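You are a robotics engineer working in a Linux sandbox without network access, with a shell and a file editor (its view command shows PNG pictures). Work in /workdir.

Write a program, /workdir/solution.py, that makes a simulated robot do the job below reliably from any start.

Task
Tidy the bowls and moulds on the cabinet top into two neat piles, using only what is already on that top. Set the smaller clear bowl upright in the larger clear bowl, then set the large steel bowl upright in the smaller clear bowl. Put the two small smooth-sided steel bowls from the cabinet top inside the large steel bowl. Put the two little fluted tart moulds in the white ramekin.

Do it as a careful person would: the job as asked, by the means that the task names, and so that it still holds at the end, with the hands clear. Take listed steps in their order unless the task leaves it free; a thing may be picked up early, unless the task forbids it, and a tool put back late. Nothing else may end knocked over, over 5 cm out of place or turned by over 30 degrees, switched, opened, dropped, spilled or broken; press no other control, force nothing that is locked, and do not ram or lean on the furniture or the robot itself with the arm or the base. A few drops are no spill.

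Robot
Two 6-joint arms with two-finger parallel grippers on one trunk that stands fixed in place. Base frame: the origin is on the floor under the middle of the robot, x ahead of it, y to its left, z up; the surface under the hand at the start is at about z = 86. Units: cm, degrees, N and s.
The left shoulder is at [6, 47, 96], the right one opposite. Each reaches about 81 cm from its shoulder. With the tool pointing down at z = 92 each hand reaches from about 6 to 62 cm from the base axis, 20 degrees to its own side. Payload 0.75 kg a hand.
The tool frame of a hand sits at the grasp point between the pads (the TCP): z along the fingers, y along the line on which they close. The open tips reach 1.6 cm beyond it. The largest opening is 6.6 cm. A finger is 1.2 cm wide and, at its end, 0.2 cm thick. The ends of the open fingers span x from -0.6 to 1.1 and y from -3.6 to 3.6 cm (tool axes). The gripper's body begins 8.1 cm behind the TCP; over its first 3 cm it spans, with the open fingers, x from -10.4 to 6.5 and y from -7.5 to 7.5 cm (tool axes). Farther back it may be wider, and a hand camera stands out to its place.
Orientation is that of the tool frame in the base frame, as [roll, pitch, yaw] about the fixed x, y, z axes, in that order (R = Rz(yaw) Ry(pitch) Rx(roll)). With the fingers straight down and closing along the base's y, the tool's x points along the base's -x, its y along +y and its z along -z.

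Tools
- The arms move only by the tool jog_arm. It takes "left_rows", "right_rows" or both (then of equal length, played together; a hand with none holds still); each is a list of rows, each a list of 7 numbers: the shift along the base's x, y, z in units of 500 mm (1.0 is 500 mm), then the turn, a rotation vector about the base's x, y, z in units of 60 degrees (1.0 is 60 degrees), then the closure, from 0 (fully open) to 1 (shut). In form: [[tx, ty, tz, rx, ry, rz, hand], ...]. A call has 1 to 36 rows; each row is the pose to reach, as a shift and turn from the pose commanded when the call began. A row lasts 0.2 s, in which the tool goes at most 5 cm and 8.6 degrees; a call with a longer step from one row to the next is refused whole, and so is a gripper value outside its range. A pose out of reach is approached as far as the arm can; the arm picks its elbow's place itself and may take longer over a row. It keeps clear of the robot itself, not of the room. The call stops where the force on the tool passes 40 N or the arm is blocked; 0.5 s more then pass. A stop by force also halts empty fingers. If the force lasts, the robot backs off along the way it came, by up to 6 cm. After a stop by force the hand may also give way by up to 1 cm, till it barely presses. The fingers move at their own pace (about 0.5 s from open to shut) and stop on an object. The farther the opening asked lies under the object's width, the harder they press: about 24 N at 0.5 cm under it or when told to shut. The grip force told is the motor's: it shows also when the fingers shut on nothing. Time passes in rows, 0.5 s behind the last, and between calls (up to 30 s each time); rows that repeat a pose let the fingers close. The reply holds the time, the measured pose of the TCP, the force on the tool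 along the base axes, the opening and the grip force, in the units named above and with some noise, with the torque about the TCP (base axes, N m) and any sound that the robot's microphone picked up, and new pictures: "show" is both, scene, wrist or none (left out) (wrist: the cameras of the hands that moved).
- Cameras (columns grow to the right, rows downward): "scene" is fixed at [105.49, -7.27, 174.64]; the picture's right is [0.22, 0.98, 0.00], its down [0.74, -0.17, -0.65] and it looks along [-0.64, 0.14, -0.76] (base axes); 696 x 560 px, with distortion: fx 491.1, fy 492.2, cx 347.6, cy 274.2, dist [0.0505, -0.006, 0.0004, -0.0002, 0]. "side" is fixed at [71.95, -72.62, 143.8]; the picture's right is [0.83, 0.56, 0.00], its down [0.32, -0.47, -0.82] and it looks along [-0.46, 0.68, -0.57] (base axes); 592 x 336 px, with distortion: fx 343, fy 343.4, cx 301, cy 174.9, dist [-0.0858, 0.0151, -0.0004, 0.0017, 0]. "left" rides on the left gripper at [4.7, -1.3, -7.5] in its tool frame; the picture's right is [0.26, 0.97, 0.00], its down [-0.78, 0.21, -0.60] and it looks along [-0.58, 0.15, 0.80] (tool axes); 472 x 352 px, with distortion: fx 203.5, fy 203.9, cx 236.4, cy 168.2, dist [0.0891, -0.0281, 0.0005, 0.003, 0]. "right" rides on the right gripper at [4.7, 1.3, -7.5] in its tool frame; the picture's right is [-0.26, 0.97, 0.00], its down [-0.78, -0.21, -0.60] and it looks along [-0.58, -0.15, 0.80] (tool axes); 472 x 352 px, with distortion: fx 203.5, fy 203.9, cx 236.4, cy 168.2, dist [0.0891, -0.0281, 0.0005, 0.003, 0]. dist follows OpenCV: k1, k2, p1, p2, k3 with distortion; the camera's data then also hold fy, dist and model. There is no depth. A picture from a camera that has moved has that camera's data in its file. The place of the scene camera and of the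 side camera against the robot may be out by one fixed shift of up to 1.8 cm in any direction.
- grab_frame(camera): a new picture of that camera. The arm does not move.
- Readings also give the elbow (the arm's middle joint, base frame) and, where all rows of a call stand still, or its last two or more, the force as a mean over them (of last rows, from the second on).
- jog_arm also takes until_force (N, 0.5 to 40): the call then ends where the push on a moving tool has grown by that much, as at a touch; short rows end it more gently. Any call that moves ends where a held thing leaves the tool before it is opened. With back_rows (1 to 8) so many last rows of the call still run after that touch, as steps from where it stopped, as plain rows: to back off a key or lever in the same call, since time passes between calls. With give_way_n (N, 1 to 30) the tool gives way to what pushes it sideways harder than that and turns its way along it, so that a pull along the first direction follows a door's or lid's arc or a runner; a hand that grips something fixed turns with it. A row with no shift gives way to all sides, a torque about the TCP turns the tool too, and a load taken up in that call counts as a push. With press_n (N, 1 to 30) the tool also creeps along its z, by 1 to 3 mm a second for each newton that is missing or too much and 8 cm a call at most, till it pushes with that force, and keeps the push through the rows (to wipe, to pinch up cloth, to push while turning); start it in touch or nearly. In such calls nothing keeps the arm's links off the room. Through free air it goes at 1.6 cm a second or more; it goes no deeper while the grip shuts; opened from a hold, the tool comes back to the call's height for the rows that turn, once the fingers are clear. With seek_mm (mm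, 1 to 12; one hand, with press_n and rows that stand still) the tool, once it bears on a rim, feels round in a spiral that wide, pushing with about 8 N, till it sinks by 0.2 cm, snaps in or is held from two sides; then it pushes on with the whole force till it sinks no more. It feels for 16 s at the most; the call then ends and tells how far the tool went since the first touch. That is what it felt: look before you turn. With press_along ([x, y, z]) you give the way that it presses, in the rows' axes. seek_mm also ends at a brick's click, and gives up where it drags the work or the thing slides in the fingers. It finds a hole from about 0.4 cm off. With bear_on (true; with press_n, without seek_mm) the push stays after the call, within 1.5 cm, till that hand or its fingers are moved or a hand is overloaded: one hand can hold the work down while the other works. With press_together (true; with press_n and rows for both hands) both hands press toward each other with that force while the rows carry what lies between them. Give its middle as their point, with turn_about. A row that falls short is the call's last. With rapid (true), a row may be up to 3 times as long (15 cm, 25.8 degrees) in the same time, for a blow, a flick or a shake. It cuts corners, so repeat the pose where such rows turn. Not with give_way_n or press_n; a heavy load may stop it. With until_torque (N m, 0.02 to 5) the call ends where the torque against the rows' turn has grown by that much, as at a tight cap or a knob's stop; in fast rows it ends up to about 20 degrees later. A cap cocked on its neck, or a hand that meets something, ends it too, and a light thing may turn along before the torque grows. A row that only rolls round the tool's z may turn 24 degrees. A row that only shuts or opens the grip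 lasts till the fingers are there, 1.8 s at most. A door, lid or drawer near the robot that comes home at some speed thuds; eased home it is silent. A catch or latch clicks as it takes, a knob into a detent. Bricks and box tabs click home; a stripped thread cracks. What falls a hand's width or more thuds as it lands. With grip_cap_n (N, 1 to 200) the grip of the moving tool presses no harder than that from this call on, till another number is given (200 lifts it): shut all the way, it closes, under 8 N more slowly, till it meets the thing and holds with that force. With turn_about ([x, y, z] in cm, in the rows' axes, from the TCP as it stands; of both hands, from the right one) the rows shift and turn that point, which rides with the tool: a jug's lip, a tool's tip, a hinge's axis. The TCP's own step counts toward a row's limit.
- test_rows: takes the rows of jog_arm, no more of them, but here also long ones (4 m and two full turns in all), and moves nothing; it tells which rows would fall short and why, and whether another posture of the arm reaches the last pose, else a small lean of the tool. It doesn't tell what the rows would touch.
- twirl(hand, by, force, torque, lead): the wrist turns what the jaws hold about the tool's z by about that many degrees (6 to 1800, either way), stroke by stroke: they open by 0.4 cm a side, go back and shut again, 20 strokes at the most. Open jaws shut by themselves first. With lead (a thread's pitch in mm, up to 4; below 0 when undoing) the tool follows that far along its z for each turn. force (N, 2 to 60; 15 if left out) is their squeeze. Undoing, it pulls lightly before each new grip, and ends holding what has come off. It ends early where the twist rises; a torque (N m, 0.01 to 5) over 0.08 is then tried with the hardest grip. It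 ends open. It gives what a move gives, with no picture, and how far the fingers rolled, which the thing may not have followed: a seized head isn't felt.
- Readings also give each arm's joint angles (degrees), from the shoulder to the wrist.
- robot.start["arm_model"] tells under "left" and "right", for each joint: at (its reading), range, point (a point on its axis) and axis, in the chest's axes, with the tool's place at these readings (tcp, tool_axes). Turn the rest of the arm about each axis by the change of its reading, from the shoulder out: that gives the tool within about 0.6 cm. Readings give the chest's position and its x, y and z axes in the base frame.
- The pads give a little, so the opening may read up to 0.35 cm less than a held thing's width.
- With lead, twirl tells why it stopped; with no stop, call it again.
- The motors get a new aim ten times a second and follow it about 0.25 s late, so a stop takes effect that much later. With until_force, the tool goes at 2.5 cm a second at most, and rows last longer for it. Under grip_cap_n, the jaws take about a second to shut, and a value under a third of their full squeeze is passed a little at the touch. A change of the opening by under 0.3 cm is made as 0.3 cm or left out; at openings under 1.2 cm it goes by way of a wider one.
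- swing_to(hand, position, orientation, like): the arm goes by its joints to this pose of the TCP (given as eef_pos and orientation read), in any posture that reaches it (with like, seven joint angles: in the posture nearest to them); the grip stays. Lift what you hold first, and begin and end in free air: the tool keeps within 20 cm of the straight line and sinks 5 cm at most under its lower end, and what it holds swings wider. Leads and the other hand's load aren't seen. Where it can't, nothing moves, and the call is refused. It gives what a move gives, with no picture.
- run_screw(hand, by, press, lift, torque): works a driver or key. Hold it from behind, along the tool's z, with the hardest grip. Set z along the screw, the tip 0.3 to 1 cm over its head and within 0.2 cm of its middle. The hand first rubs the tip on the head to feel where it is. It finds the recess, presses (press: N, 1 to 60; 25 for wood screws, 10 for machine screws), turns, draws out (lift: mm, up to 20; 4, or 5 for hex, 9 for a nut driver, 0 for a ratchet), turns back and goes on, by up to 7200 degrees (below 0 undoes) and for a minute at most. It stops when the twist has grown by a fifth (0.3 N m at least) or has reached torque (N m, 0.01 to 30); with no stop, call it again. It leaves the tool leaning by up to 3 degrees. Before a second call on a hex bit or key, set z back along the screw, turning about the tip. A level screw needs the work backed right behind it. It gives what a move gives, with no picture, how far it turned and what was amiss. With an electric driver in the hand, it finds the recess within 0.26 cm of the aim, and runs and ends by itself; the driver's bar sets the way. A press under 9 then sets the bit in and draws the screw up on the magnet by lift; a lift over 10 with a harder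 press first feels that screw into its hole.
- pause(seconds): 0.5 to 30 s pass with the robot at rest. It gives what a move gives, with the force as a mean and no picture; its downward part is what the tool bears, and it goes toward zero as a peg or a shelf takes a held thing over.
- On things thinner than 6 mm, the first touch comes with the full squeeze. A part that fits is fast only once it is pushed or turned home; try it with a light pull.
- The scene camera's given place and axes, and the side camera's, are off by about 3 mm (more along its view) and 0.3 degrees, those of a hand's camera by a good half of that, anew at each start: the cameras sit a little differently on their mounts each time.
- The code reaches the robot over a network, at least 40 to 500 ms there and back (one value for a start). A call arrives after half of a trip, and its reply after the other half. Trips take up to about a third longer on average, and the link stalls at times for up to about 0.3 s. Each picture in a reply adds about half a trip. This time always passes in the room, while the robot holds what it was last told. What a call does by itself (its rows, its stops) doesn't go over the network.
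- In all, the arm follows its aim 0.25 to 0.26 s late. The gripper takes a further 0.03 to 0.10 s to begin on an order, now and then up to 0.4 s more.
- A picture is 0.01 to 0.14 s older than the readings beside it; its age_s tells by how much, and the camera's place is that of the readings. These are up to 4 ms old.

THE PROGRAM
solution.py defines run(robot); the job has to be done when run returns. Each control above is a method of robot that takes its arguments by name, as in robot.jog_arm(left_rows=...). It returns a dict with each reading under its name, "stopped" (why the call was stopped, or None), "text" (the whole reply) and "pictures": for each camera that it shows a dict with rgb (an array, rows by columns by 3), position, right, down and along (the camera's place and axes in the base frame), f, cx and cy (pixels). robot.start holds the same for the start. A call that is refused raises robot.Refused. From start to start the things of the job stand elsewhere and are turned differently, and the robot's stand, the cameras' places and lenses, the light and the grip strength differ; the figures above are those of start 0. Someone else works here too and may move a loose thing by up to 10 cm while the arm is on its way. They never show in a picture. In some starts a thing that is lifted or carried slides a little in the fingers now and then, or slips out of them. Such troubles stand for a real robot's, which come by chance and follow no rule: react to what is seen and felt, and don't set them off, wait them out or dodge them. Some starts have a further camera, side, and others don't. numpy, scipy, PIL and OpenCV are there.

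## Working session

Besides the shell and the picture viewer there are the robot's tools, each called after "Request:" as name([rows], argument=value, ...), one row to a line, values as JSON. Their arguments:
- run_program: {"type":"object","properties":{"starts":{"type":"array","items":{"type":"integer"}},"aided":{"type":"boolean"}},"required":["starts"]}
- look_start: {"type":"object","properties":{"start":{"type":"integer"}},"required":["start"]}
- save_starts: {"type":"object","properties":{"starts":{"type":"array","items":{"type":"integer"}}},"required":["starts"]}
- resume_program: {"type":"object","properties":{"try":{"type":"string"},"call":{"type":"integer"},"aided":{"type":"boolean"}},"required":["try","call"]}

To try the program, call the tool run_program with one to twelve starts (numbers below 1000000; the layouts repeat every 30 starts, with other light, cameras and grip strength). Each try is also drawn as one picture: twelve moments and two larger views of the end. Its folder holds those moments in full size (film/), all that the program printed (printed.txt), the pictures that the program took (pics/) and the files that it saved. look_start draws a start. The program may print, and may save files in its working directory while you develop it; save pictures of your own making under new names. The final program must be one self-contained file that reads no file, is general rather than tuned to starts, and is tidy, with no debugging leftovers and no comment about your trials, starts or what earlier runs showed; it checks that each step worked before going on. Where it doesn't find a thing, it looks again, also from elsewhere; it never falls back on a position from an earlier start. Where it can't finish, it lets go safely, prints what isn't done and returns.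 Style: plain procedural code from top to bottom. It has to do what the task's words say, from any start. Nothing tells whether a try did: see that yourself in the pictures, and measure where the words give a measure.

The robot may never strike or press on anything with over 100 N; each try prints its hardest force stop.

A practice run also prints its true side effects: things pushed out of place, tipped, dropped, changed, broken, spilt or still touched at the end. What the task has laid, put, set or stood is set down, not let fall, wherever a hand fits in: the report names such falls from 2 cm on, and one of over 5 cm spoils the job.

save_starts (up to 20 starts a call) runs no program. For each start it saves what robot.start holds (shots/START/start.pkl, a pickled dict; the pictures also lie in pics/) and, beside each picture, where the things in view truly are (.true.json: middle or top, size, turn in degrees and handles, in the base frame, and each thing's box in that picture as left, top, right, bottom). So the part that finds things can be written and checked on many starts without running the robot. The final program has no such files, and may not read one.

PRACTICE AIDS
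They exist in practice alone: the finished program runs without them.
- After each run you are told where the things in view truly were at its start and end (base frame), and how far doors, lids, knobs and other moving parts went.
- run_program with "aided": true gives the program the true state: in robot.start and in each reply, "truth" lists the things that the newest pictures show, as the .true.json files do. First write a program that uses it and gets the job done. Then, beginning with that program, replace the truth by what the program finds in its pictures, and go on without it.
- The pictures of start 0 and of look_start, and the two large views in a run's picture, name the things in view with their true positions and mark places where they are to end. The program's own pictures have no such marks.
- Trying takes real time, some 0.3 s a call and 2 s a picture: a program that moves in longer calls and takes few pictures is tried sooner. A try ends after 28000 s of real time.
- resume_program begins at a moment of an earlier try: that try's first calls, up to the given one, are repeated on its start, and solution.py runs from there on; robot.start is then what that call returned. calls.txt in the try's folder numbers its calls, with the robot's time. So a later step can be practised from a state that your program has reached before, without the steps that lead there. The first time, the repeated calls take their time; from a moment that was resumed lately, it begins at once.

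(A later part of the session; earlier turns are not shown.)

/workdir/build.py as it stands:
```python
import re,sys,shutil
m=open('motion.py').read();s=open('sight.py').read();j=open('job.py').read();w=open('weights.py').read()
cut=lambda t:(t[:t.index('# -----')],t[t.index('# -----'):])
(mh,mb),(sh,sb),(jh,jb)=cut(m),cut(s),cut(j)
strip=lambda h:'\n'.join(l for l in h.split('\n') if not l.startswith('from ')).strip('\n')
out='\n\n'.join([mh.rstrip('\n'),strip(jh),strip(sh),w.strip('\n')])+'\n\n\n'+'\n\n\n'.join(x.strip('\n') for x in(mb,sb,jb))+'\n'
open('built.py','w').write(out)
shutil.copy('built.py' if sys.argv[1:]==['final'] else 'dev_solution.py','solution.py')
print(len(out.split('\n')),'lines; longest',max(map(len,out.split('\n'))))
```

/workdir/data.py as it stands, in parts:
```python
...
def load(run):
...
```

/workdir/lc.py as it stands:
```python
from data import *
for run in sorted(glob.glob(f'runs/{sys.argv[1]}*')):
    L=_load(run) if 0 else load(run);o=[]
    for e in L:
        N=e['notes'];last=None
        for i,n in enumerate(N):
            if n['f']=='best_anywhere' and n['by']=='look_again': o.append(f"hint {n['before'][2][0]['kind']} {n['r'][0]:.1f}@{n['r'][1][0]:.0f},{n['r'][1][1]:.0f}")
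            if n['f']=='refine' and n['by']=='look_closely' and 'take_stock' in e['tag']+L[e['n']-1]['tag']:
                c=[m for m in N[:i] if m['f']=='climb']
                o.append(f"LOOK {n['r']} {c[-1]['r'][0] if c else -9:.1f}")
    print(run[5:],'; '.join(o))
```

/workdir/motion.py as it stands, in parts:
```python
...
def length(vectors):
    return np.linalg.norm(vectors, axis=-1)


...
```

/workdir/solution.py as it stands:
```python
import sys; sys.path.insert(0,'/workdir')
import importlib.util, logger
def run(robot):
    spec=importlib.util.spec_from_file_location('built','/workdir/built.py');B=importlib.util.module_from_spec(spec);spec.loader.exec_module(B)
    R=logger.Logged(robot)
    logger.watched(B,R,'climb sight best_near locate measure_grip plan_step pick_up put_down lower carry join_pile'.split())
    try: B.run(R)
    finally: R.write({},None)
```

```bash
cd /workdir; export OMP_NUM_THREADS=1 OPENBLAS_NUM_THREADS=1; cp job.py motion.py sight.py weights.py keep/; cp built.py keep/built_026.py; python3 lc.py 026; cat > nudge.py <<'E'
from data import *
def base(e,name,size):
    for t in e.get('truth') or []:
        if 'top' in t and t['name']==name and t['size'][0]==size: return np.array(t['top'][:2])
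for run in sorted(r for g in sys.argv[1:] for r in glob.glob(f'runs/{g}*')):
    L=load(run);o=[]
    for nm,size in(('glass bowl',8.1),('ramekin',4.9)):
        last=None
        for e in L:
            p=base(e,nm,size)
            if p is None: continue
            if last is not None and length(p-last[0])>.45:
                held=[a['held'][0]['kind'] for x in L[last[1]:e['n']+1] if 'arms' in x for a in x['arms'].values() if a['held']]
                o.append(f"{nm[:3]} {length(p-last[0]):.1f} n{last[1]}-{e['n']} {held[:1]} {e['tag'].split('/')[-2] if '/' in e['tag'] else e['tag']}")
            last=(p,e['n'])
    if o: print(run[5:],' | '.join(o))
E
python3 nudge.py 026 012; cat tr.py
```

```text
026_start1035 
026_start1065 
026_start1107 
026_start1128 
026_start1133 
026_start1147 
026_start1164 
026_start1188 
026_start1199 
026_start136 
012_start68 ram 0.7 n164-165 ['mould'] let_go | ram 0.7 n192-193 ['mould'] let_go
012_start70 ram 0.6 n154-155 ['mould'] let_go | ram 0.9 n185-186 ['mould'] let_go
012_start72 ram 0.7 n150-151 ['mould'] let_go
012_start74 gla 0.5 n31-32 ['mid'] lower
012_start76 gla 0.8 n31-32 ['mid'] lower
012_start78 gla 0.6 n44-45 ['mid'] lower | ram 0.6 n195-196 ['mould'] let_go
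012_start79 gla 0.5 n28-29 ['mid'] lower | gla 0.5 n29-30 ['mid'] let_go
026_start1035 ram 0.6 n157-158 ['mould'] let_go | ram 1.0 n188-189 ['mould'] let_go
026_start1107 gla 0.5 n33-34 ['mid'] lower | gla 0.6 n34-35 ['mid'] let_go
026_start1128 gla 0.5 n35-36 ['mid'] settle | gla 0.7 n36-37 ['mid'] lower | gla 0.7 n37-38 ['mid'] let_go
026_start1164 gla 0.5 n51-52 ['mid'] let_go
026_start136 ram 0.5 n158-159 ['mould'] let_go
from data import *
def nearest(e,kind,at):
    T=[t for t in e['T'] if t['kind']==kind]
    if not T: return None
    return min(T,key=lambda t:length((np.array(t['centre'])-at)*[1,1,.5]))
def foot(t): return np.array(t['centre'])-rim(t['kind'])[1]/2*UP
def trace(run,a=0,b=9999):
    L=load(run)
    for e in L[a:b]:
        for n in e['notes']:
            f=n['f']
            if f=='sight':
                th=face(n['before'][3]);(n['r'] is not None or n['by']=='refine') and print('      sight',th['kind'],None if n['r'] is None else (n['r']-th['at'])[:2],'sc %.1f'%sc if n['r'] is not None else '',n['by'])
            elif f=='climb': sc=n['r'][0]
            elif f=='best_near' and n['by']=='let_go': print('      rest %.1f'%n['r'][0])
            elif f=='locate':
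                st=n['before'][2];th=face(st);t=nearest(e,th['kind'],n['r'][1]);print('      locate',th['kind'],'%.1f'%n['r'][0],n['r'][1][:2],'err',(n['r'][1]-foot(t))[:2],n['by'])
            elif f=='best_near' and n['by']=='join_pile': print('      inside %.1f'%n['r'][0],n['r'][1])
            elif f=='measure_grip':
                g0,g1=(n['before'][0]['grip'],n['r'][1]) if n['r'] else (n['before'][1]['grip'],n['after'][1]['grip']);d=np.linalg.inv(g1)@g0
                print('      grip sc %.1f'%sc,d[:3,3],Rotation.from_matrix(d[:3,:3]).as_rotvec(degrees=True))
            elif f=='plan_step': print('      plan',n['r'] and (n['before'][1][0]['kind'],n['r']['arm']['side'],round(n['r']['cost'],1),n['r']['spot']))
            elif f!='best_near': print('     ',f,n['r'] if f!='join_pile' else '')
        c=e['call'] or {}
        if 'camera' in c: print(e['n'],e['tag'],c['camera']);continue
        for side in SHOULDER:
            if side+'_rows' in c:
                arm=dict(e['arms'][side],joints=joints(new_arm(side),readpose(e,side)[None])[0])
                print(e['n'],e['tag'],side,len(c[side+'_rows']),hand_pose(arm)[:3,3],'w %.2f'%e[side+'_opening'],'F',np.array(e[side+'_ft_force']).round(0),e['stopped'] or '',[(t['kind'],foot(t),t['tilt']) for t in e['T'] if arm['held'] and t['kind']==arm['held'][0]['kind']][:1] if e.get('truth') else '')
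if __name__=='__main__': trace('runs/'+sys.argv[1],*map(int,sys.argv[2:]))
```

```bash
cd /workdir; export OMP_NUM_THREADS=1 OPENBLAS_NUM_THREADS=1; python3 tr.py 026_start1128 27 40 | cut -c1-210; python3 tr.py 026_start1035 183 191 | cut -c1-210; grep -c . runs/026_start*/printed.txt
```

```text
      sight mid [-0.25  0.27] sc 8.9 refine
27 pick_up/follow left 7 [59.01 27.38 92.42] w 4.40 F [ 2. -1.  6.]  []
28 pick_up/set_fingers left 2 [59.03 27.39 92.38] w 0.22 F [-2.  0.  5.]  []
29 pick_up/follow left 6 [59.11 27.48 94.99] w 0.22 F [  1.   0. -10.]  [('mid', array([65.3 , 30.3 , 88.35]), 2)]
      pick_up True
30 hand_view left
31 fixed_views scene
      grip sc 1.9 [ 0.  0. -0.] [-0. -0.  0.]
      locate ramekin 8.8 [ 36.4  -10.85] err [ 0.4  -1.05] track
      locate steel 10.1 [ 59.62 -20.51] err [ 0.92 -1.21] track
      locate cup 7.2 [41.05 24.4 ] err [ 0.85 -1.  ] track
      locate cup -1.2 [36.29 10.33] err [ 0.29 -1.07] track
      locate mould 7.8 [ 34.48 -21.98] err [ 0.48 -0.98] track
      locate mould 5.9 [32.8 -1.1] err [ 0.5 -1. ] track
      locate big 8.2 [53.49  1.99] err [ 0.49 -1.01] track
32 put_down/carry/travel/follow left 18 [ 44.87   3.92 104.11] w 0.22 F [-21.  20. -12.]  [('mid', array([50.9 ,  5.8 , 96.45]), 9)]
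      carry True
33 put_down/hand_view left
      sight mould [0.   0.03] sc 10.1 calibrate
      sight big [0.06 0.08] sc 8.3 refine
34 put_down/fixed_views scene
      grip sc -5.0 [-0.  0. -0.] [-0. -0.  0.]
35 put_down/lower/follow left 12 [46.24  2.81 98.08] w 0.22 F [ 2. -2.  6.]  [('mid', array([52.3 ,  4.8 , 90.35]), 10)]
36 put_down/lower/settle/follow left 3 [46.33  2.56 97.77] w 0.22 F [-19.  19.  -8.]  [('mid', array([52.3 ,  4.7 , 89.95]), 10)]
37 put_down/lower/follow left 7 [46.35  2.5  94.52] w 0.22 F [ 5. -6.  7.]  [('mid', array([52.5 ,  4.5 , 86.95]), 8)]
      lower True
38 put_down/let_go/set_fingers left 2 [46.37  2.51 94.52] w 2.44 F [-5.  5. -1.]  [('mid', array([52.2 ,  4.3 , 86.35]), 0)]
39 put_down/let_go/follow left 7 [46.52  2.57 98.08] w 2.44 F [-0.  0. -7.]  [('mid', array([52.2 ,  4.3 , 86.35]), 0)]
183 put_down/fixed_views side
      grip sc 11.0 [0.2  0.   0.08] [-0.23 -0.83  0.05]
184 put_down/lower/follow right 5 [ 44.77 -26.61  95.82] w 0.51 F [2. 2. 7.]  [('mould', array([ 47.7 , -24.6 ,  91.95]), 15)]
185 put_down/lower/settle/follow right 3 [ 44.79 -26.6   95.78] w 0.50 F [-12.  -7.  -6.]  [('mould', array([ 47.8 , -24.6 ,  91.95]), 15)]
186 put_down/lower/settle/follow right 3 [ 44.9  -26.55  96.06] w 0.50 F [-8. -4. -7.]  [('mould', array([ 47.9 , -24.5 ,  92.25]), 15)]
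187 put_down/lower/follow right 7 [ 45.18 -26.59  92.92] w 0.50 F [4. 2. 7.]  [('mould', array([ 48.2 , -24.5 ,  89.15]), 14)]
      lower True
188 put_down/let_go/set_fingers right 2 [ 45.25 -26.56  92.91] w 2.39 F [7. 4. 4.]  [('mould', array([ 48.  , -24.7 ,  88.35]), 10)]
189 put_down/let_go/follow right 7 [ 44.73 -26.6   96.48] w 2.40 F [-1. -0. -9.]  [('mould', array([ 47.4 , -24.8 ,  87.95]), 7)]
190 put_down/let_go/hand_view right
runs/026_start1035/printed.txt:0
runs/026_start1065/printed.txt:0
runs/026_start1107/printed.txt:0
runs/026_start1128/printed.txt:0
runs/026_start1133/printed.txt:0
runs/026_start1147/printed.txt:0
runs/026_start1164/printed.txt:0
runs/026_start1188/printed.txt:0
runs/026_start1199/printed.txt:0
runs/026_start136/printed.txt:0
```

```bash
cd /workdir; python3 build.py final; cp solution.py keep/final_027.py; md5sum solution.py; python3 -m pyflakes solution.py 2>&1 | head; grep -n "^import\|^from\|open(\|print(" solution.py; diff keep/final_013.py solution.py | grep "^>" | grep -v "': \[" | cut -c3-
```

```text
1123 lines; longest 120
031321e8db00e283183dabcfeedeb725  solution.py
python3.13: No module named pyflakes
10:import cv2
11:import numpy as np
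12:from scipy.spatial.transform import Rotation
1120:                print(f"A {KINDS[thing['kind']]['name']} was set into its pile, but could not be made out there.")
1122:            print(f"Not done: a {KINDS[kind]['name']} is not in the pile on the {KINDS[base]['name']}.")
HINT, ABSENT, SEEN, SURE = -4.5, -2.0, 2.0, 4.0
def radius_at(kind, height):
    return np.interp(height, heights, radii)


def shell_points(kind):
    return np.vstack([ring(radius_at(kind, z), z, 20) for z in np.linspace(0, rim(kind)[1], 6)])
def could_stand(places, kind, things):
    """Those of the places that are left for a thing of this kind. A low one may reach under a tall one's rim."""
    for thing in things:
        level = min(rim(kind)[1], rim(thing['kind'])[1])
        nearest = radius_at(kind, level) + radius_at(thing['kind'], level) - 0.6
        places = places[length(places[:, :2] - thing['at'][:2]) > nearest]
    return places


    excess = np.maximum(out - np.sqrt(np.maximum(reach ** 2 - w[..., 2] ** 2, 20 ** 2)), 0)
    r[:, 2], z[:, 2] = radius_at(kind, waist) - shape['thick'], waist
def set_found(stack, found):
    for thing in stack:
        thing['found'] = found


def missed_here(stack):
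    return length(face(stack)['missed_at'] - face(stack)['at']) < 1.0


def best_anywhere(job, views, stack):
    """Evidence for the stack and its place, among all places that the views show and where there is room."""
    thing, kind, fine = face(stack), face(stack)['kind'], [-0.45, -0.15, 0.15, 0.45]
    cells = grid(np.arange(24, 86, 1.2), np.arange(-56, 56, 1.2), [thing['at'][2]])
    cells = cells[np.max([cues(view, kind, make_pose(cells))[:, 0] for view in views], axis=0) > 0.35]
    places = (cells[:, None] + grid(fine, fine, [0])).reshape(-1, 3)
    places = could_stand(places, stack[0]['kind'], standing(job, stack))
    if not len(places):
        return -np.inf, thing['at']
    return best_near(views, kind, places[evidence(views, kind, make_pose(places)).argmax()])


    """Evidence for the stack and its place: near the last one, unless it shows far better elsewhere."""
        best = best_anywhere(job, views, stack)
    """Find all stacks anew. Those that are found first are left out when the others are sought.
    One that doesn't show counts as lost once a hand has missed it at its place, too."""
        if score > ABSENT:
            move_stack(stack, place)
        if score > ABSENT or missed_here(stack):
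            set_found(stack, score > ABSENT)
    seen = track(job, fixed_views(job), stack) > least or missed_here(stack)
    park(job, arm)
def inspect(job, arm, kind, place, turn, farther=0):
    """The view of a thing from the hand, turned as given and drawn back till the fingers don't hide it."""
    radius, height = rim(kind)
    backs = 2.2 * radius + 1.5 + farther + np.arange(12.0)
    poses = within_reach(arm, make_pose(place + height * UP - 0.6 * turn[:, 0] - np.outer(backs, turn[:, 2]), turn))
    rise = np.maximum(sunk(relief(standing(job), 2.5, False), poses, hand_points(arm['opening'])) + 2, 0)
    fly(job, arm, shifted(poses[rise.argmin()], rise.min() * UP))
    return hand_view(job, arm)


def look_closely(job, stack, swing):
    """Whether the nearer hand's camera shows the stack at its supposed place, looking from so far round."""
    thing = face(stack)
    arm = min(job['arms'].values(), key=lambda arm: length(thing['at'] - arm['shoulder']))
    x, y, _ = thing['at'] - arm['shoulder']
    turn = euler('ZYZ', np.degrees(np.arctan2(y, x)), -np.clip(1.5 * (np.hypot(x, y) - 45), 0, 45), swing) @ DOWN
    shown = refine(job, arm, inspect(job, arm, thing['kind'], thing['at'], turn, 2), stack)
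    park(job, arm)
    return shown


    """Till one of the wanted stacks is found, look from more and more places, and closely where a view hints at it.
    Glass is faint from close by and little else looks like it, so a fair hint will do for that."""
    stack, kind = wanted[0], face(wanted[0])['kind']
    for vantage, swing in zip(VANTAGES, (0, 35, -35)):
        if any(each[0]['found'] for each in wanted):
            break
        views = [overlook(job, arm, vantage) for arm in job['arms'].values()] + fixed_views(job)
        hints = [best_anywhere(job, [uncluttered(job, view, kind, stack)], stack) for view in views]
        for score, place in sorted(hints, key=lambda hint: -hint[0]):
            if score > HINT and not stack[0]['found']:
                move_stack(stack, place)
                set_found(stack, (kind in GLASS and score > 0) or look_closely(job, stack, swing))
    return [each for each in wanted if each[0]['found']]
    for stack in plainest_first(job):
        look_again(job, [stack])
```

Request:
run_program(starts=[144,145,146,147,148,149,150,151,152,153,154,155])

```text
start 144: the program ran to its end; ended at 263 s after 171 calls; force stops 0; side effects: none; picture: runs/027_start144/film.png
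truly, at the start (base frame, cm): clear bowl middle [56.3, 21.6, 89.4], turned -47.0 degrees; glass bowl top [53.0, -2.0, 86.4], turned 90.0 degrees; issue bowl middle [52.9, -20.0, 89.0], turned -92.0 degrees; glass bowl top [56.3, 21.6, 86.4], turned -47.0 degrees; small steel bowl middle [36.0, 8.3, 87.7], turned -95.0 degrees; store bowl top [52.9, -20.0, 86.4], turned -92.0 degrees; small steel bowl middle [34.7, 19.6, 87.7], turned 91.0 degrees; tart mould middle [33.0, -2.5, 87.4], turned 39.0 degrees; ramekin top [32.9, -17.0, 86.4], turned 167.0 degrees; tart mould middle [39.2, -28.1, 87.4], turned 53.0 degrees; ramekin middle [32.7, -17.0, 88.5], turned 167.0 degrees; clear bowl middle [53.0, -2.0, 90.0], turned 90.0 degrees; baking cabinet drawer five middle [44.9, -4.0, 71.1], slid to 0.0 (shut 0.0, open 36.8)
truly, at the end (base frame, cm): clear bowl middle [53.0, -2.3, 89.8], turned -95.0 degrees; glass bowl top [53.0, -2.1, 86.4], turned 89.0 degrees; issue bowl middle [53.3, -2.2, 89.8], turned -98.0 degrees; glass bowl top [53.0, -2.3, 86.8], turned -95.0 degrees; small steel bowl middle [53.0, -2.4, 88.9], turned -155.0 degrees; store bowl top [53.3, -2.2, 87.2], turned -98.0 degrees; small steel bowl middle [53.3, -2.2, 92.0], turned 96.0 degrees; tart mould middle [32.9, -17.3, 89.3], turned -155.0 degrees; ramekin top [32.8, -17.1, 86.4], turned 163.0 degrees; tart mould middle [32.9, -17.3, 87.8], turned 76.0 degrees; ramekin middle [32.6, -17.1, 88.5], turned 163.0 degrees; tea towel middle [57.1, -54.9, 86.1], its own corners [[74.8, -75.7, 86.1], [71.7, -33.5, 86.1], [40.1, -34.8, 86.1], [43.2, -77.0, 86.2]], 100% lying open; baking cabinet drawer nine middle [44.9, -46.0, 71.1], slid to 0.0 (shut 0.0, open 36.8)
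truly, parts that move: baking cabinet drawer five slides from 0 (shut) to 368 (open) mm: 0 at the start, 0 to 0 on the way, 0 at the end; baking cabinet drawer nine slides from 0 (shut) to 368 (open) mm: 0 at the start, 0 to 0 on the way, 0 at the end; baking cabinet drawer one slides from 0 (shut) to 368 (open) mm: 0 at the start, 0 to 0 on the way, 0 at the end; baking cabinet drawer two slides from 0 (shut) to 368 (open) mm: 0 at the start, 0 to 0 on the way, 0 at the end; baking cabinet drawer six slides from 0 (shut) to 368 (open) mm: 0 at the start, 0 to 0 on the way, 0 at the end

start 145: the program ran to its end; ended at 281 s after 175 calls; force stops 0; side effects: none; picture: runs/027_start145/film.png
truly, at the start (base frame, cm): clear bowl middle [53.9, 21.4, 89.4], turned -107.0 degrees; glass bowl top [57.5, -1.7, 86.4], turned -173.0 degrees; issue bowl middle [62.4, -24.9, 89.0], turned -68.0 degrees; glass bowl top [53.9, 21.4, 86.4], turned -107.0 degrees; small steel bowl middle [33.7, 6.2, 87.7], turned -2.0 degrees; store bowl top [62.4, -24.9, 86.4], turned -68.0 degrees; small steel bowl middle [34.2, 20.9, 87.7], turned -161.0 degrees; tart mould middle [31.2, -3.4, 87.4], turned -90.0 degrees; ramekin top [34.2, -15.2, 86.4], turned 149.0 degrees; tart mould middle [43.3, -26.4, 87.4], turned 31.0 degrees; ramekin middle [34.0, -15.1, 88.5], turned 149.0 degrees; clear bowl middle [57.5, -1.7, 90.0], turned -173.0 degrees; baking cabinet drawer five middle [44.9, -4.0, 71.1], slid to 0.0 (shut 0.0, open 36.8)
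truly, at the end (base frame, cm): clear bowl middle [57.2, -1.4, 89.8], turned -106.0 degrees; glass bowl top [57.3, -1.4, 86.4], turned -173.0 degrees; issue bowl middle [56.9, -1.4, 89.8], turned -12.0 degrees; glass bowl top [57.2, -1.4, 86.8], turned -106.0 degrees; small steel bowl middle [57.1, -1.3, 88.9], turned -5.0 degrees; store bowl top [56.9, -1.4, 87.2], turned -12.0 degrees; small steel bowl middle [56.7, -1.3, 92.0], turned 164.0 degrees; tart mould middle [34.4, -14.9, 87.8], turned 104.0 degrees; ramekin top [34.3, -15.0, 86.4], turned 148.0 degrees; tart mould middle [34.4, -14.9, 89.3], turned 31.0 degrees; ramekin middle [34.1, -14.9, 88.5], turned 148.0 degrees; tea towel middle [57.1, -54.9, 86.1], its own corners [[74.8, -75.7, 86.1], [71.7, -33.5, 86.1], [40.1, -34.8, 86.1], [43.2, -77.0, 86.2]], 100% lying open; baking cabinet drawer nine middle [44.9, -46.0, 71.1], slid to 0.0 (shut 0.0, open 36.8)
truly, parts that move: baking cabinet drawer five slides from 0 (shut) to 368 (open) mm: 0 at the start, 0 to 0 on the way, 0 at the end; baking cabinet drawer nine slides from 0 (shut) to 368 (open) mm: 0 at the start, 0 to 0 on the way, 0 at the end; baking cabinet drawer one slides from 0 (shut) to 368 (open) mm: 0 at the start, 0 to 0 on the way, 0 at the end; baking cabinet drawer two slides from 0 (shut) to 368 (open) mm: 0 at the start, 0 to 0 on the way, 0 at the end; baking cabinet drawer six slides from 0 (shut) to 368 (open) mm: 0 at the start, 0 to 0 on the way, 0 at the end

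start 146: the program ran to its end; ended at 325 s after 197 calls; force stops 0; side effects: none; picture: runs/027_start146/film.png
truly, at the start (base frame, cm): clear bowl middle [63.3, 22.8, 89.4], turned -136.0 degrees; glass bowl top [53.0, -2.0, 86.4], turned 90.0 degrees; issue bowl middle [49.9, -20.8, 89.0], turned -178.0 degrees; glass bowl top [63.3, 22.8, 86.4], turned -136.0 degrees; small steel bowl middle [33.4, 19.6, 87.7], turned -125.0 degrees; store bowl top [49.9, -20.8, 86.4], turned -178.0 degrees; small steel bowl middle [33.7, 31.2, 87.7], turned -164.0 degrees; tart mould middle [32.2, -3.8, 87.4], turned 81.0 degrees; ramekin top [34.9, -22.4, 86.4], turned -2.0 degrees; tart mould middle [35.8, -42.0, 87.4], turned 149.0 degrees; ramekin middle [35.1, -22.4, 88.5], turned -2.0 degrees; clear bowl middle [53.0, -2.0, 90.0], turned 90.0 degrees; baking cabinet drawer five middle [44.9, -4.0, 71.1], slid to 0.0 (shut 0.0, open 36.8)
truly, at the end (base frame, cm): clear bowl middle [52.5, -1.8, 89.8], turned -152.0 degrees; glass bowl top [52.3, -1.9, 86.4], turned 91.0 degrees; issue bowl middle [52.6, -1.4, 89.8], turned 165.0 degrees; glass bowl top [52.5, -1.8, 86.8], turned -152.0 degrees; small steel bowl middle [52.4, -1.4, 88.9], turned -168.0 degrees; store bowl top [52.6, -1.4, 87.2], turned 165.0 degrees; small steel bowl middle [52.4, -1.2, 92.1], turned 155.0 degrees; tart mould middle [34.7, -22.8, 87.8], turned 73.0 degrees; ramekin top [34.7, -22.7, 86.4], turned -4.0 degrees; tart mould middle [34.6, -22.8, 89.3], turned -176.0 degrees; ramekin middle [34.9, -22.7, 88.5], turned -4.0 degrees; tea towel middle [57.1, -54.9, 86.1], its own corners [[74.8, -75.7, 86.1], [71.7, -33.5, 86.1], [40.1, -34.8, 86.1], [43.2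, -77.0, 86.2]], 100% lying open; baking cabinet drawer nine middle [44.9, -46.0, 71.1], slid to 0.0 (shut 0.0, open 36.8)
truly, parts that move: baking cabinet drawer five slides from 0 (shut) to 368 (open) mm: 0 at the start, 0 to 0 on the way, 0 at the end; baking cabinet drawer nine slides from 0 (shut) to 368 (open) mm: 0 at the start, 0 to 0 on the way, 0 at the end; baking cabinet drawer one slides from 0 (shut) to 368 (open) mm: 0 at the start, 0 to 0 on the way, 0 at the end; baking cabinet drawer two slides from 0 (shut) to 368 (open) mm: 0 at the start, 0 to 0 on the way, 0 at the end

start 147: the program ran to its end; ended at 286 s after 196 calls; force stops 0; side effects: none; picture: runs/027_start147/film.png
truly, at the start (base frame, cm): clear bowl middle [57.4, 24.3, 89.4], turned 147.0 degrees; glass bowl top [55.4, -2.0, 86.4], turned -169.0 degrees; issue bowl middle [56.8, -23.9, 89.0], turned -168.0 degrees; glass bowl top [57.4, 24.3, 86.4], turned 147.0 degrees; small steel bowl middle [36.7, 21.7, 87.7], turned 175.0 degrees; store bowl top [56.8, -23.9, 86.4], turned -168.0 degrees; small steel bowl middle [39.2, 32.0, 87.7], turned -90.0 degrees; tart mould middle [32.0, -3.4, 87.4], turned -146.0 degrees; ramekin top [34.9, -23.1, 86.4], turned -124.0 degrees; tart mould middle [32.0, -37.7, 87.4], turned 126.0 degrees; ramekin middle [34.8, -23.3, 88.5], turned -124.0 degrees; clear bowl middle [55.4, -2.0, 90.0], turned -169.0 degrees
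truly, at the end (base frame, cm): clear bowl middle [55.1, -2.2, 89.8], turned 115.0 degrees; glass bowl top [55.4, -2.1, 86.4], turned -168.0 degrees; issue bowl middle [54.9, -2.0, 89.8], turned -172.0 degrees; glass bowl top [55.1, -2.2, 86.8], turned 115.0 degrees; small steel bowl middle [54.8, -1.9, 88.9], turned 117.0 degrees; store bowl top [54.9, -2.0, 87.2], turned -172.0 degrees; small steel bowl middle [54.6, -2.1, 92.0], turned -157.0 degrees; tart mould middle [35.1, -22.9, 89.3], turned -154.0 degrees; ramekin top [35.0, -22.9, 86.4], turned -125.0 degrees; tart mould middle [35.1, -22.9, 87.8], turned 142.0 degrees; ramekin middle [34.9, -23.1, 88.5], turned -125.0 degrees; tea towel middle [57.1, -54.9, 86.1], its own corners [[74.8, -75.7, 86.1], [71.7, -33.5, 86.1], [40.1, -34.8, 86.1], [43.2, -77.0, 86.2]], 100% lying open; baking cabinet drawer nine middle [44.9, -46.0, 71.1], slid to 0.0 (shut 0.0, open 36.8)
truly, parts that move: baking cabinet drawer nine slides from 0 (shut) to 368 (open) mm: 0 at the start, 0 to 0 on the way, 0 at the end; baking cabinet drawer one slides from 0 (shut) to 368 (open) mm: 0 at the start, 0 to 0 on the way, 0 at the end; baking cabinet drawer five slides from 0 (shut) to 368 (open) mm: 0 at the start, 0 to 0 on the way, 0 at the end

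start 148: the program ran to its end; ended at 263 s after 162 calls; force stops 0; side effects: none; picture: runs/027_start148/film.png
truly, at the start (base frame, cm): clear bowl middle [52.6, 32.3, 89.4], turned 0.0 degrees; glass bowl top [57.4, 7.2, 86.4], turned -76.0 degrees; issue bowl middle [63.5, -16.5, 89.0], turned -63.0 degrees; glass bowl top [52.6, 32.3, 86.4], turned 0.0 degrees; small steel bowl middle [35.4, 17.8, 87.7], turned 60.0 degrees; store bowl top [63.5, -16.5, 86.4], turned -63.0 degrees; small steel bowl middle [33.6, 31.9, 87.7], turned 93.0 degrees; tart mould middle [34.9, -2.0, 87.4], turned -160.0 degrees; ramekin top [36.1, -25.4, 86.4], turned 109.0 degrees; tart mould middle [34.3, -39.6, 87.4], turned -169.0 degrees; ramekin middle [36.0, -25.2, 88.5], turned 109.0 degrees; clear bowl middle [57.4, 7.2, 90.0], turned -76.0 degrees; baking cabinet drawer five middle [44.9, -4.0, 71.1], slid to 0.0 (shut 0.0, open 36.8)
truly, at the end (base frame, cm): clear bowl middle [57.3, 6.5, 89.8], turned -22.0 degrees; issue bowl middle [57.4, 6.1, 89.8], turned -5.0 degrees; small steel bowl middle [57.5, 6.4, 88.9], turned 94.0 degrees; small steel bowl middle [57.1, 6.7, 92.1], turned 83.0 degrees; tart mould middle [36.1, -25.2, 89.7], turned 0.0 degrees; ramekin top [36.2, -25.4, 86.4], turned 109.0 degrees; tart mould middle [36.0, -25.4, 87.8], turned -139.0 degrees; ramekin middle [36.1, -25.2, 88.5], turned 109.0 degrees; tea towel middle [57.1, -54.9, 86.1], its own corners [[74.8, -75.7, 86.1], [71.7, -33.5, 86.1], [40.1, -34.8, 86.1], [43.2, -77.0, 86.2]], 100% lying open; baking cabinet drawer nine middle [44.9, -46.0, 71.1], slid to 0.0 (shut 0.0, open 36.8)
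truly, parts that move: baking cabinet drawer five slides from 0 (shut) to 368 (open) mm: 0 at the start, 0 to 0 on the way, 0 at the end; baking cabinet drawer nine slides from 0 (shut) to 368 (open) mm: 0 at the start, 0 to 0 on the way, 0 at the end; baking cabinet drawer one slides from 0 (shut) to 368 (open) mm: 0 at the start, 0 to 0 on the way, 0 at the end; baking cabinet drawer two slides from 0 (shut) to 368 (open) mm: 0 at the start, 0 to 0 on the way, 0 at the end; baking cabinet drawer six slides from 0 (shut) to 368 (open) mm: 0 at the start, 0 to 0 on the way, 0 at the end; baking cabinet drawer ten slides from 0 (shut) to 368 (open) mm: 0 at the start, 0 to 0 on the way, 0 at the end

start 149: the program ran to its end; ended at 304 s after 236 calls; force stops 0; side effects: none; picture: runs/027_start149/film.png
truly, at the start (base frame, cm): clear bowl middle [56.2, 30.1, 89.4], turned 39.0 degrees; glass bowl top [62.2, 4.9, 86.4], turned 173.0 degrees; issue bowl middle [61.4, -21.1, 89.0], turned -81.0 degrees; glass bowl top [56.2, 30.1, 86.4], turned 39.0 degrees; small steel bowl middle [33.1, 7.8, 87.7], turned -170.0 degrees; store bowl top [61.4, -21.1, 86.4], turned -81.0 degrees; small steel bowl middle [32.6, 24.4, 87.7], turned -100.0 degrees; tart mould middle [32.0, -6.2, 87.4], turned -168.0 degrees; ramekin top [46.7, -14.0, 86.4], turned -29.0 degrees; tart mould middle [35.4, -25.3, 87.4], turned 141.0 degrees; ramekin middle [46.9, -14.1, 88.5], turned -29.0 degrees; clear bowl middle [62.2, 4.9, 90.0], turned 173.0 degrees; baking cabinet drawer five middle [44.9, -4.0, 71.1], slid to 0.0 (shut 0.0, open 36.8)
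truly, at the end (base frame, cm): clear bowl middle [61.7, 4.5, 89.8], turned 38.0 degrees; glass bowl top [61.8, 4.8, 86.4], turned 172.0 degrees; issue bowl middle [61.8, 4.2, 89.8], turned -44.0 degrees; glass bowl top [61.7, 4.5, 86.8], turned 38.0 degrees; small steel bowl middle [61.6, 4.3, 88.9], turned 169.0 degrees; store bowl top [61.8, 4.2, 87.2], turned -44.0 degrees; small steel bowl middle [61.8, 4.1, 92.1], turned -129.0 degrees; tart mould middle [46.1, -14.3, 89.8], turned 164.0 degrees; ramekin top [46.4, -14.3, 86.4], turned -28.0 degrees; tart mould middle [46.5, -14.2, 87.8], turned 133.0 degrees; tea towel middle [57.1, -54.9, 86.1], its own corners [[74.8, -75.7, 86.1], [71.7, -33.5, 86.1], [40.1, -34.8, 86.1], [43.2, -77.0, 86.2]], 100% lying open; baking cabinet drawer nine middle [44.9, -46.0, 71.1], slid to 0.0 (shut 0.0, open 36.8)
truly, parts that move: baking cabinet drawer five slides from 0 (shut) to 368 (open) mm: 0 at the start, 0 to 0 on the way, 0 at the end; baking cabinet drawer nine slides from 0 (shut) to 368 (open) mm: 0 at the start, 0 to 0 on the way, 0 at the end; baking cabinet drawer one slides from 0 (shut) to 368 (open) mm: 0 at the start, 0 to 0 on the way, 0 at the end; baking cabinet drawer six slides from 0 (shut) to 368 (open) mm: 0 at the start, 0 to 0 on the way, 0 at the end

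start 150: the program ran to its end; ended at 293 s after 168 calls; force stops 0; side effects: none; picture: runs/027_start150/film.png
truly, at the start (base frame, cm): clear bowl middle [54.0, 13.0, 89.4], turned 90.0 degrees; glass bowl top [53.0, -7.0, 86.4], turned 90.0 degrees; issue bowl middle [52.9, -29.1, 89.0], turned 111.0 degrees; glass bowl top [54.0, 13.0, 86.4], turned 90.0 degrees; small steel bowl middle [38.5, 11.9, 87.7], turned -70.0 degrees; store bowl top [52.9, -29.1, 86.4], turned 111.0 degrees; small steel bowl middle [38.5, 26.1, 87.7], turned -171.0 degrees; tart mould middle [33.5, -7.1, 87.4], turned 136.0 degrees; ramekin top [34.1, -20.4, 86.4], turned 107.0 degrees; tart mould middle [34.5, -37.7, 87.4], turned 106.0 degrees; ramekin middle [34.0, -20.2, 88.5], turned 107.0 degrees; clear bowl middle [53.0, -7.0, 90.0], turned 90.0 degrees; baking cabinet drawer five middle [44.9, -9.0, 71.1], slid to 0.0 (shut 0.0, open 36.8)
truly, at the end (base frame, cm): clear bowl middle [52.8, -6.7, 89.8], turned 49.0 degrees; glass bowl top [53.1, -6.6, 86.4], turned 91.0 degrees; issue bowl middle [52.5, -6.9, 89.8], turned 136.0 degrees; glass bowl top [52.8, -6.7, 86.8], turned 49.0 degrees; small steel bowl middle [52.3, -7.1, 88.9], turned -107.0 degrees; store bowl top [52.5, -6.9, 87.2], turned 136.0 degrees; small steel bowl middle [52.3, -6.8, 92.1], turned 157.0 degrees; tart mould middle [34.1, -20.5, 87.8], turned -38.0 degrees; ramekin top [34.1, -20.4, 86.4], turned 107.0 degrees; tart mould middle [34.2, -20.6, 89.6], turned 134.0 degrees; ramekin middle [34.1, -20.2, 88.5], turned 107.0 degrees; tea towel middle [57.1, -59.9, 86.1], its own corners [[74.8, -80.7, 86.1], [71.7, -38.5, 86.1], [40.1, -39.8, 86.1], [43.2,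 -82.0, 86.2]], 100% lying open; baking cabinet drawer nine middle [44.9, -51.0, 71.1], slid to 0.0 (shut 0.0, open 36.8)
truly, parts that move: baking cabinet drawer five slides from 0 (shut) to 368 (open) mm: 0 at the start, 0 to 0 on the way, 0 at the end; baking cabinet drawer nine slides from 0 (shut) to 368 (open) mm: 0 at the start, 0 to 0 on the way, 0 at the end; baking cabinet drawer one slides from 0 (shut) to 368 (open) mm: 0 at the start, 0 to 0 on the way, 0 at the end

start 151: the program ran to its end; ended at 270 s after 195 calls; force stops 1, the hardest at 40 N; side effects: none; picture: runs/027_start151/film.png
truly, at the start (base frame, cm): clear bowl middle [69.3, 17.8, 89.4], turned 172.0 degrees; glass bowl top [58.5, -4.6, 86.4], turned 6.0 degrees; issue bowl middle [66.3, -29.3, 89.0], turned -1.0 degrees; glass bowl top [69.3, 17.8, 86.4], turned 172.0 degrees; small steel bowl middle [41.0, 3.2, 87.7], turned 90.0 degrees; store bowl top [66.3, -29.3, 86.4], turned -1.0 degrees; small steel bowl middle [51.3, 14.6, 87.7], turned -2.0 degrees; tart mould middle [42.0, -6.0, 87.4], turned -56.0 degrees; ramekin top [40.1, -18.4, 86.4], turned -148.0 degrees; tart mould middle [40.0, -42.8, 87.4], turned -39.0 degrees; ramekin middle [39.9, -18.5, 88.5], turned -148.0 degrees; clear bowl middle [58.5, -4.6, 90.0], turned 6.0 degrees
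truly, at the end (base frame, cm): clear bowl middle [57.6, -4.5, 89.8], turned 119.0 degrees; glass bowl top [57.8, -4.4, 86.4], turned 6.0 degrees; issue bowl middle [57.6, -4.3, 89.8], turned -1.0 degrees; glass bowl top [57.6, -4.5, 86.8], turned 119.0 degrees; small steel bowl middle [57.8, -4.3, 88.9], turned 11.0 degrees; store bowl top [57.6, -4.3, 87.2], turned -1.0 degrees; small steel bowl middle [57.7, -4.5, 92.0], turned -33.0 degrees; tart mould middle [40.8, -17.8, 87.8], turned 114.0 degrees; ramekin top [40.8, -17.9, 86.4], turned -149.0 degrees; tart mould middle [40.8, -17.8, 89.4], turned -7.0 degrees; ramekin middle [40.6, -18.0, 88.5], turned -149.0 degrees
truly, parts that move: baking cabinet drawer one slides from 0 (shut) to 368 (open) mm: 0 at the start, 0 to 0 on the way, 0 at the end; baking cabinet drawer five slides from 0 (shut) to 368 (open) mm: 0 at the start, 0 to 0 on the way, 0 at the end; baking cabinet drawer six slides from 0 (shut) to 368 (open) mm: 0 at the start, 0 to 0 on the way, 0 at the end; baking cabinet drawer nine slides from 0 (shut) to 368 (open) mm: 0 at the start, 0 to 0 on the way, 0 at the end

start 152: the program ran to its end; ended at 397 s after 229 calls; force stops 0; side effects: none; picture: runs/027_start152/film.png
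truly, at the start (base frame, cm): clear bowl middle [62.3, 38.2, 89.4], turned 25.0 degrees; glass bowl top [64.9, 10.3, 86.4], turned 155.0 degrees; issue bowl middle [59.2, -14.6, 89.0], turned -1.0 degrees; glass bowl top [62.3, 38.2, 86.4], turned 25.0 degrees; small steel bowl middle [32.4, 22.0, 87.7], turned -75.0 degrees; store bowl top [59.2, -14.6, 86.4], turned -1.0 degrees; small steel bowl middle [37.2, 37.2, 87.7], turned 116.0 degrees; tart mould middle [43.6, 8.3, 87.4], turned -74.0 degrees; ramekin top [38.3, -7.4, 86.4], turned 66.0 degrees; tart mould middle [45.4, -19.2, 87.4], turned -170.0 degrees; ramekin middle [38.4, -7.2, 88.5], turned 66.0 degrees
truly, at the end (base frame, cm): clear bowl middle [64.8, 10.7, 89.8], turned 6.0 degrees; issue bowl middle [64.8, 11.1, 89.8], turned -11.0 degrees; glass bowl top [64.8, 10.7, 86.8], turned 6.0 degrees; small steel bowl middle [64.7, 10.8, 88.9], turned -112.0 degrees; store bowl top [64.8, 11.1, 87.2], turned -11.0 degrees; small steel bowl middle [64.8, 11.2, 92.1], turned 94.0 degrees; tart mould middle [37.9, -7.1, 89.4], turned -89.0 degrees; ramekin top [38.0, -7.2, 86.4], turned 68.0 degrees; tart mould middle [37.9, -7.1, 87.8], turned 174.0 degrees; tea towel middle [57.1, -44.9, 86.1], its own corners [[74.8, -65.7, 86.1], [71.7, -23.4, 86.1], [40.1, -24.7, 86.1], [43.2, -67.0, 86.2]], 100% lying open
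truly, parts that move: baking cabinet drawer one slides from 0 (shut) to 368 (open) mm: 0 at the start, 0 to 0 on the way, 0 at the end; baking cabinet drawer five slides from 0 (shut) to 368 (open) mm: 0 at the start, 0 to 0 on the way, 0 at the end; baking cabinet drawer nine slides from 0 (shut) to 368 (open) mm: 0 at the start, 0 to 0 on the way, 0 at the end; baking cabinet drawer two slides from 0 (shut) to 368 (open) mm: 0 at the start, 0 to 0 on the way, 0 at the end

start 153: the program ran to its end; ended at 261 s after 175 calls; force stops 0; side effects: none; picture: runs/027_start153/film.png
truly, at the start (base frame, cm): clear bowl middle [56.4, 24.5, 89.4], turned -45.0 degrees; glass bowl top [54.7, -4.6, 86.4], turned -98.0 degrees; issue bowl middle [57.9, -25.1, 89.0], turned -89.0 degrees; glass bowl top [56.4, 24.5, 86.4], turned -45.0 degrees; small steel bowl middle [34.1, 14.3, 87.7], turned 145.0 degrees; store bowl top [57.9, -25.1, 86.4], turned -89.0 degrees; small steel bowl middle [37.4, 28.8, 87.7], turned -118.0 degrees; tart mould middle [36.4, -0.7, 87.4], turned 73.0 degrees; ramekin top [32.8, -12.3, 86.4], turned -82.0 degrees; tart mould middle [34.5, -33.1, 87.4], turned 145.0 degrees; ramekin middle [32.8, -12.5, 88.5], turned -82.0 degrees; clear bowl middle [54.7, -4.6, 90.0], turned -98.0 degrees; baking cabinet drawer five middle [44.9, -4.0, 71.1], slid to 0.0 (shut 0.0, open 36.8)
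truly, at the end (base frame, cm): clear bowl middle [53.3, -4.7, 89.8], turned -56.0 degrees; glass bowl top [53.7, -4.8, 86.4], turned -99.0 degrees; issue bowl middle [53.4, -4.3, 89.8], turned -99.0 degrees; glass bowl top [53.3, -4.7, 86.8], turned -56.0 degrees; small steel bowl middle [53.5, -4.2, 88.9], turned 101.0 degrees; store bowl top [53.4, -4.3, 87.2], turned -99.0 degrees; small steel bowl middle [53.5, -4.5, 92.0], turned -157.0 degrees; tart mould middle [32.8, -12.2, 87.8], turned -91.0 degrees; ramekin top [32.7, -12.1, 86.4], turned -82.0 degrees; tart mould middle [32.7, -12.2, 89.3], turned 151.0 degrees; tea towel middle [57.1, -54.9, 86.1], its own corners [[74.8, -75.7, 86.1], [71.7, -33.5, 86.1], [40.1, -34.8, 86.1], [43.2, -77.0, 86.2]], 100% lying open; ramekin middle [32.7, -12.3, 88.5], turned -82.0 degrees; baking cabinet drawer nine middle [44.9, -46.0, 71.1], slid to 0.0 (shut 0.0, open 36.8)
truly, parts that move: baking cabinet drawer five slides from 0 (shut) to 368 (open) mm: 0 at the start, 0 to 0 on the way, 0 at the end; baking cabinet drawer nine slides from 0 (shut) to 368 (open) mm: 0 at the start, 0 to 0 on the way, 0 at the end; baking cabinet drawer one slides from 0 (shut) to 368 (open) mm: 0 at the start, 0 to 0 on the way, 0 at the end; baking cabinet drawer six slides from 0 (shut) to 368 (open) mm: 0 at the start, 0 to 0 on the way, 0 at the end; baking cabinet drawer ten slides from 0 (shut) to 368 (open) mm: 0 at the start, 0 to 0 on the way, 0 at the end

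start 154: the program ran to its end; ended at 368 s after 261 calls; force stops 5, the hardest at 40 N; side effects: none; picture: runs/027_start154/film.png
truly, at the start (base frame, cm): clear bowl middle [65.0, 23.6, 89.4], turned -117.0 degrees; glass bowl top [66.4, -7.0, 86.4], turned 91.0 degrees; issue bowl middle [67.2, -27.9, 89.0], turned -124.0 degrees; glass bowl top [65.0, 23.6, 86.4], turned -117.0 degrees; small steel bowl middle [40.6, 5.3, 87.7], turned -66.0 degrees; store bowl top [67.2, -27.9, 86.4], turned -124.0 degrees; small steel bowl middle [44.3, 26.6, 87.7], turned -103.0 degrees; tart mould middle [46.6, -7.2, 87.4], turned -45.0 degrees; ramekin top [38.4, -18.2, 86.4], turned -24.0 degrees; tart mould middle [45.5, -30.9, 87.4], turned 20.0 degrees; ramekin middle [38.6, -18.3, 88.5], turned -24.0 degrees
truly, at the end (base frame, cm): clear bowl middle [66.1, -6.9, 89.8], turned -151.0 degrees; issue bowl middle [66.4, -7.1, 89.8], turned -70.0 degrees; glass bowl top [66.1, -6.9, 86.8], turned -151.0 degrees; small steel bowl middle [66.5, -7.3, 88.9], turned -39.0 degrees; store bowl top [66.4, -7.1, 87.2], turned -70.0 degrees; small steel bowl middle [66.3, -7.4, 92.0], turned -128.0 degrees; tart mould middle [38.4, -18.3, 87.8], turned 115.0 degrees; ramekin top [38.6, -18.2, 86.4], turned -24.0 degrees; tart mould middle [38.3, -18.4, 89.6], turned -178.0 degrees; ramekin middle [38.8, -18.2, 88.5], turned -24.0 degrees
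truly, parts that move: baking cabinet drawer one slides from 0 (shut) to 368 (open) mm: 0 at the start, 0 to 0 on the way, 0 at the end; baking cabinet drawer five slides from 0 (shut) to 368 (open) mm: 0 at the start, 0 to 0 on the way, 0 at the end; baking cabinet drawer six slides from 0 (shut) to 368 (open) mm: 0 at the start, 0 to 0 on the way, 0 at the end

start 155: the program ran to its end; ended at 264 s after 202 calls; force stops 0; side effects: none; picture: runs/027_start155/film.png
truly, at the start (base frame, cm): clear bowl middle [64.5, 16.9, 89.4], turned -168.0 degrees; glass bowl top [59.9, -4.9, 86.4], turned 91.0 degrees; issue bowl middle [62.5, -26.1, 89.0], turned 176.0 degrees; glass bowl top [64.5, 16.9, 86.4], turned -168.0 degrees; small steel bowl middle [32.7, 3.1, 87.7], turned 6.0 degrees; store bowl top [62.5, -26.1, 86.4], turned 176.0 degrees; small steel bowl middle [38.4, 14.9, 87.7], turned 104.0 degrees; tart mould middle [32.7, -9.3, 87.4], turned -106.0 degrees; ramekin top [49.0, -24.5, 86.4], turned 74.0 degrees; tart mould middle [37.7, -34.1, 87.4], turned 111.0 degrees; ramekin middle [49.1, -24.3, 88.5], turned 74.0 degrees; clear bowl middle [59.9, -4.9, 90.0], turned 91.0 degrees; baking cabinet drawer five middle [44.9, -9.0, 71.1], slid to 0.0 (shut 0.0, open 36.8)
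truly, at the end (base frame, cm): clear bowl middle [59.9, -5.1, 89.8], turned 146.0 degrees; glass bowl top [59.9, -4.9, 86.4], turned 92.0 degrees; issue bowl middle [59.9, -5.5, 89.8], turned -109.0 degrees; glass bowl top [59.9, -5.1, 86.8], turned 146.0 degrees; small steel bowl middle [60.1, -5.4, 88.9], turned 7.0 degrees; store bowl top [59.9, -5.5, 87.2], turned -109.0 degrees; small steel bowl middle [60.1, -5.6, 91.9], turned 76.0 degrees; tart mould middle [47.8, -25.2, 89.3], turned -132.0 degrees; ramekin top [47.9, -25.1, 86.4], turned 70.0 degrees; tart mould middle [47.8, -25.2, 87.8], turned 108.0 degrees; ramekin middle [48.0, -24.9, 88.5], turned 70.0 degrees; tea towel middle [57.1, -59.9, 86.1], its own corners [[74.8, -80.7, 86.1], [71.7, -38.5, 86.1], [40.1, -39.8, 86.1], [43.2, -82.0, 86.2]], 100% lying open
truly, parts that move: baking cabinet drawer five slides from 0 (shut) to 368 (open) mm: 0 at the start, 0 to 0 on the way, 0 at the end; baking cabinet drawer nine slides from 0 (shut) to 368 (open) mm: 0 at the start, 0 to 0 on the way, 0 at the end; baking cabinet drawer one slides from 0 (shut) to 368 (open) mm: 0 at the start, 0 to 0 on the way, 0 at the end; baking cabinet drawer six slides from 0 (shut) to 368 (open) mm: 0 at the start, 0 to 0 on the way, 0 at the end
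```

View /workdir/runs/027_start154/film.png

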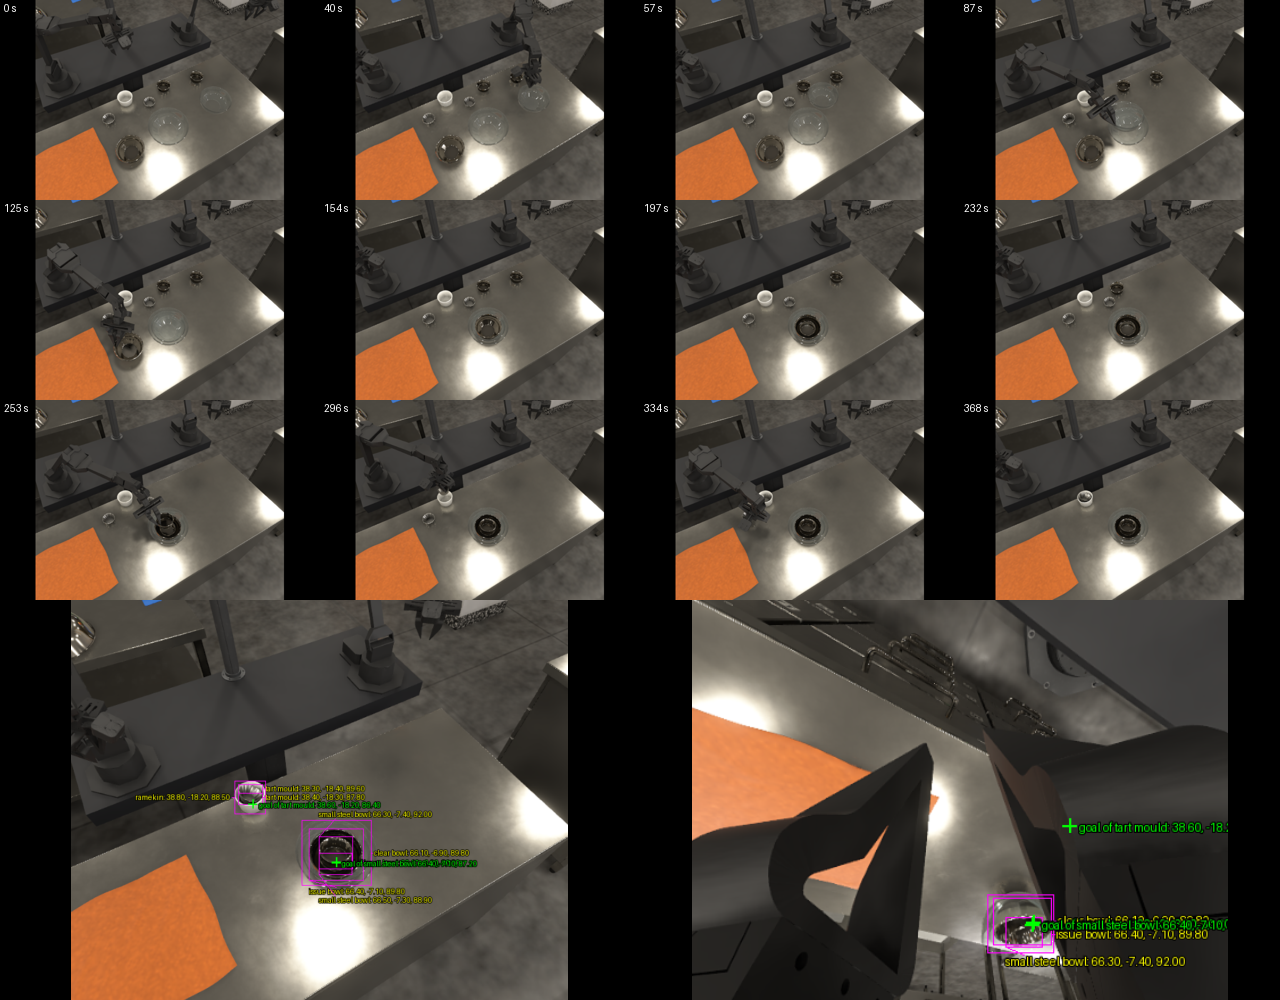

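```bash
cd /workdir; wc -c runs/027_start*/printed.txt | tail -1; grep -v "jog_arm$\|grab_frame$" runs/027_start154/calls.txt runs/027_start151/calls.txt | head; md5sum solution.py
```

```text
0 total
031321e8db00e283183dabcfeedeb725  solution.py
```

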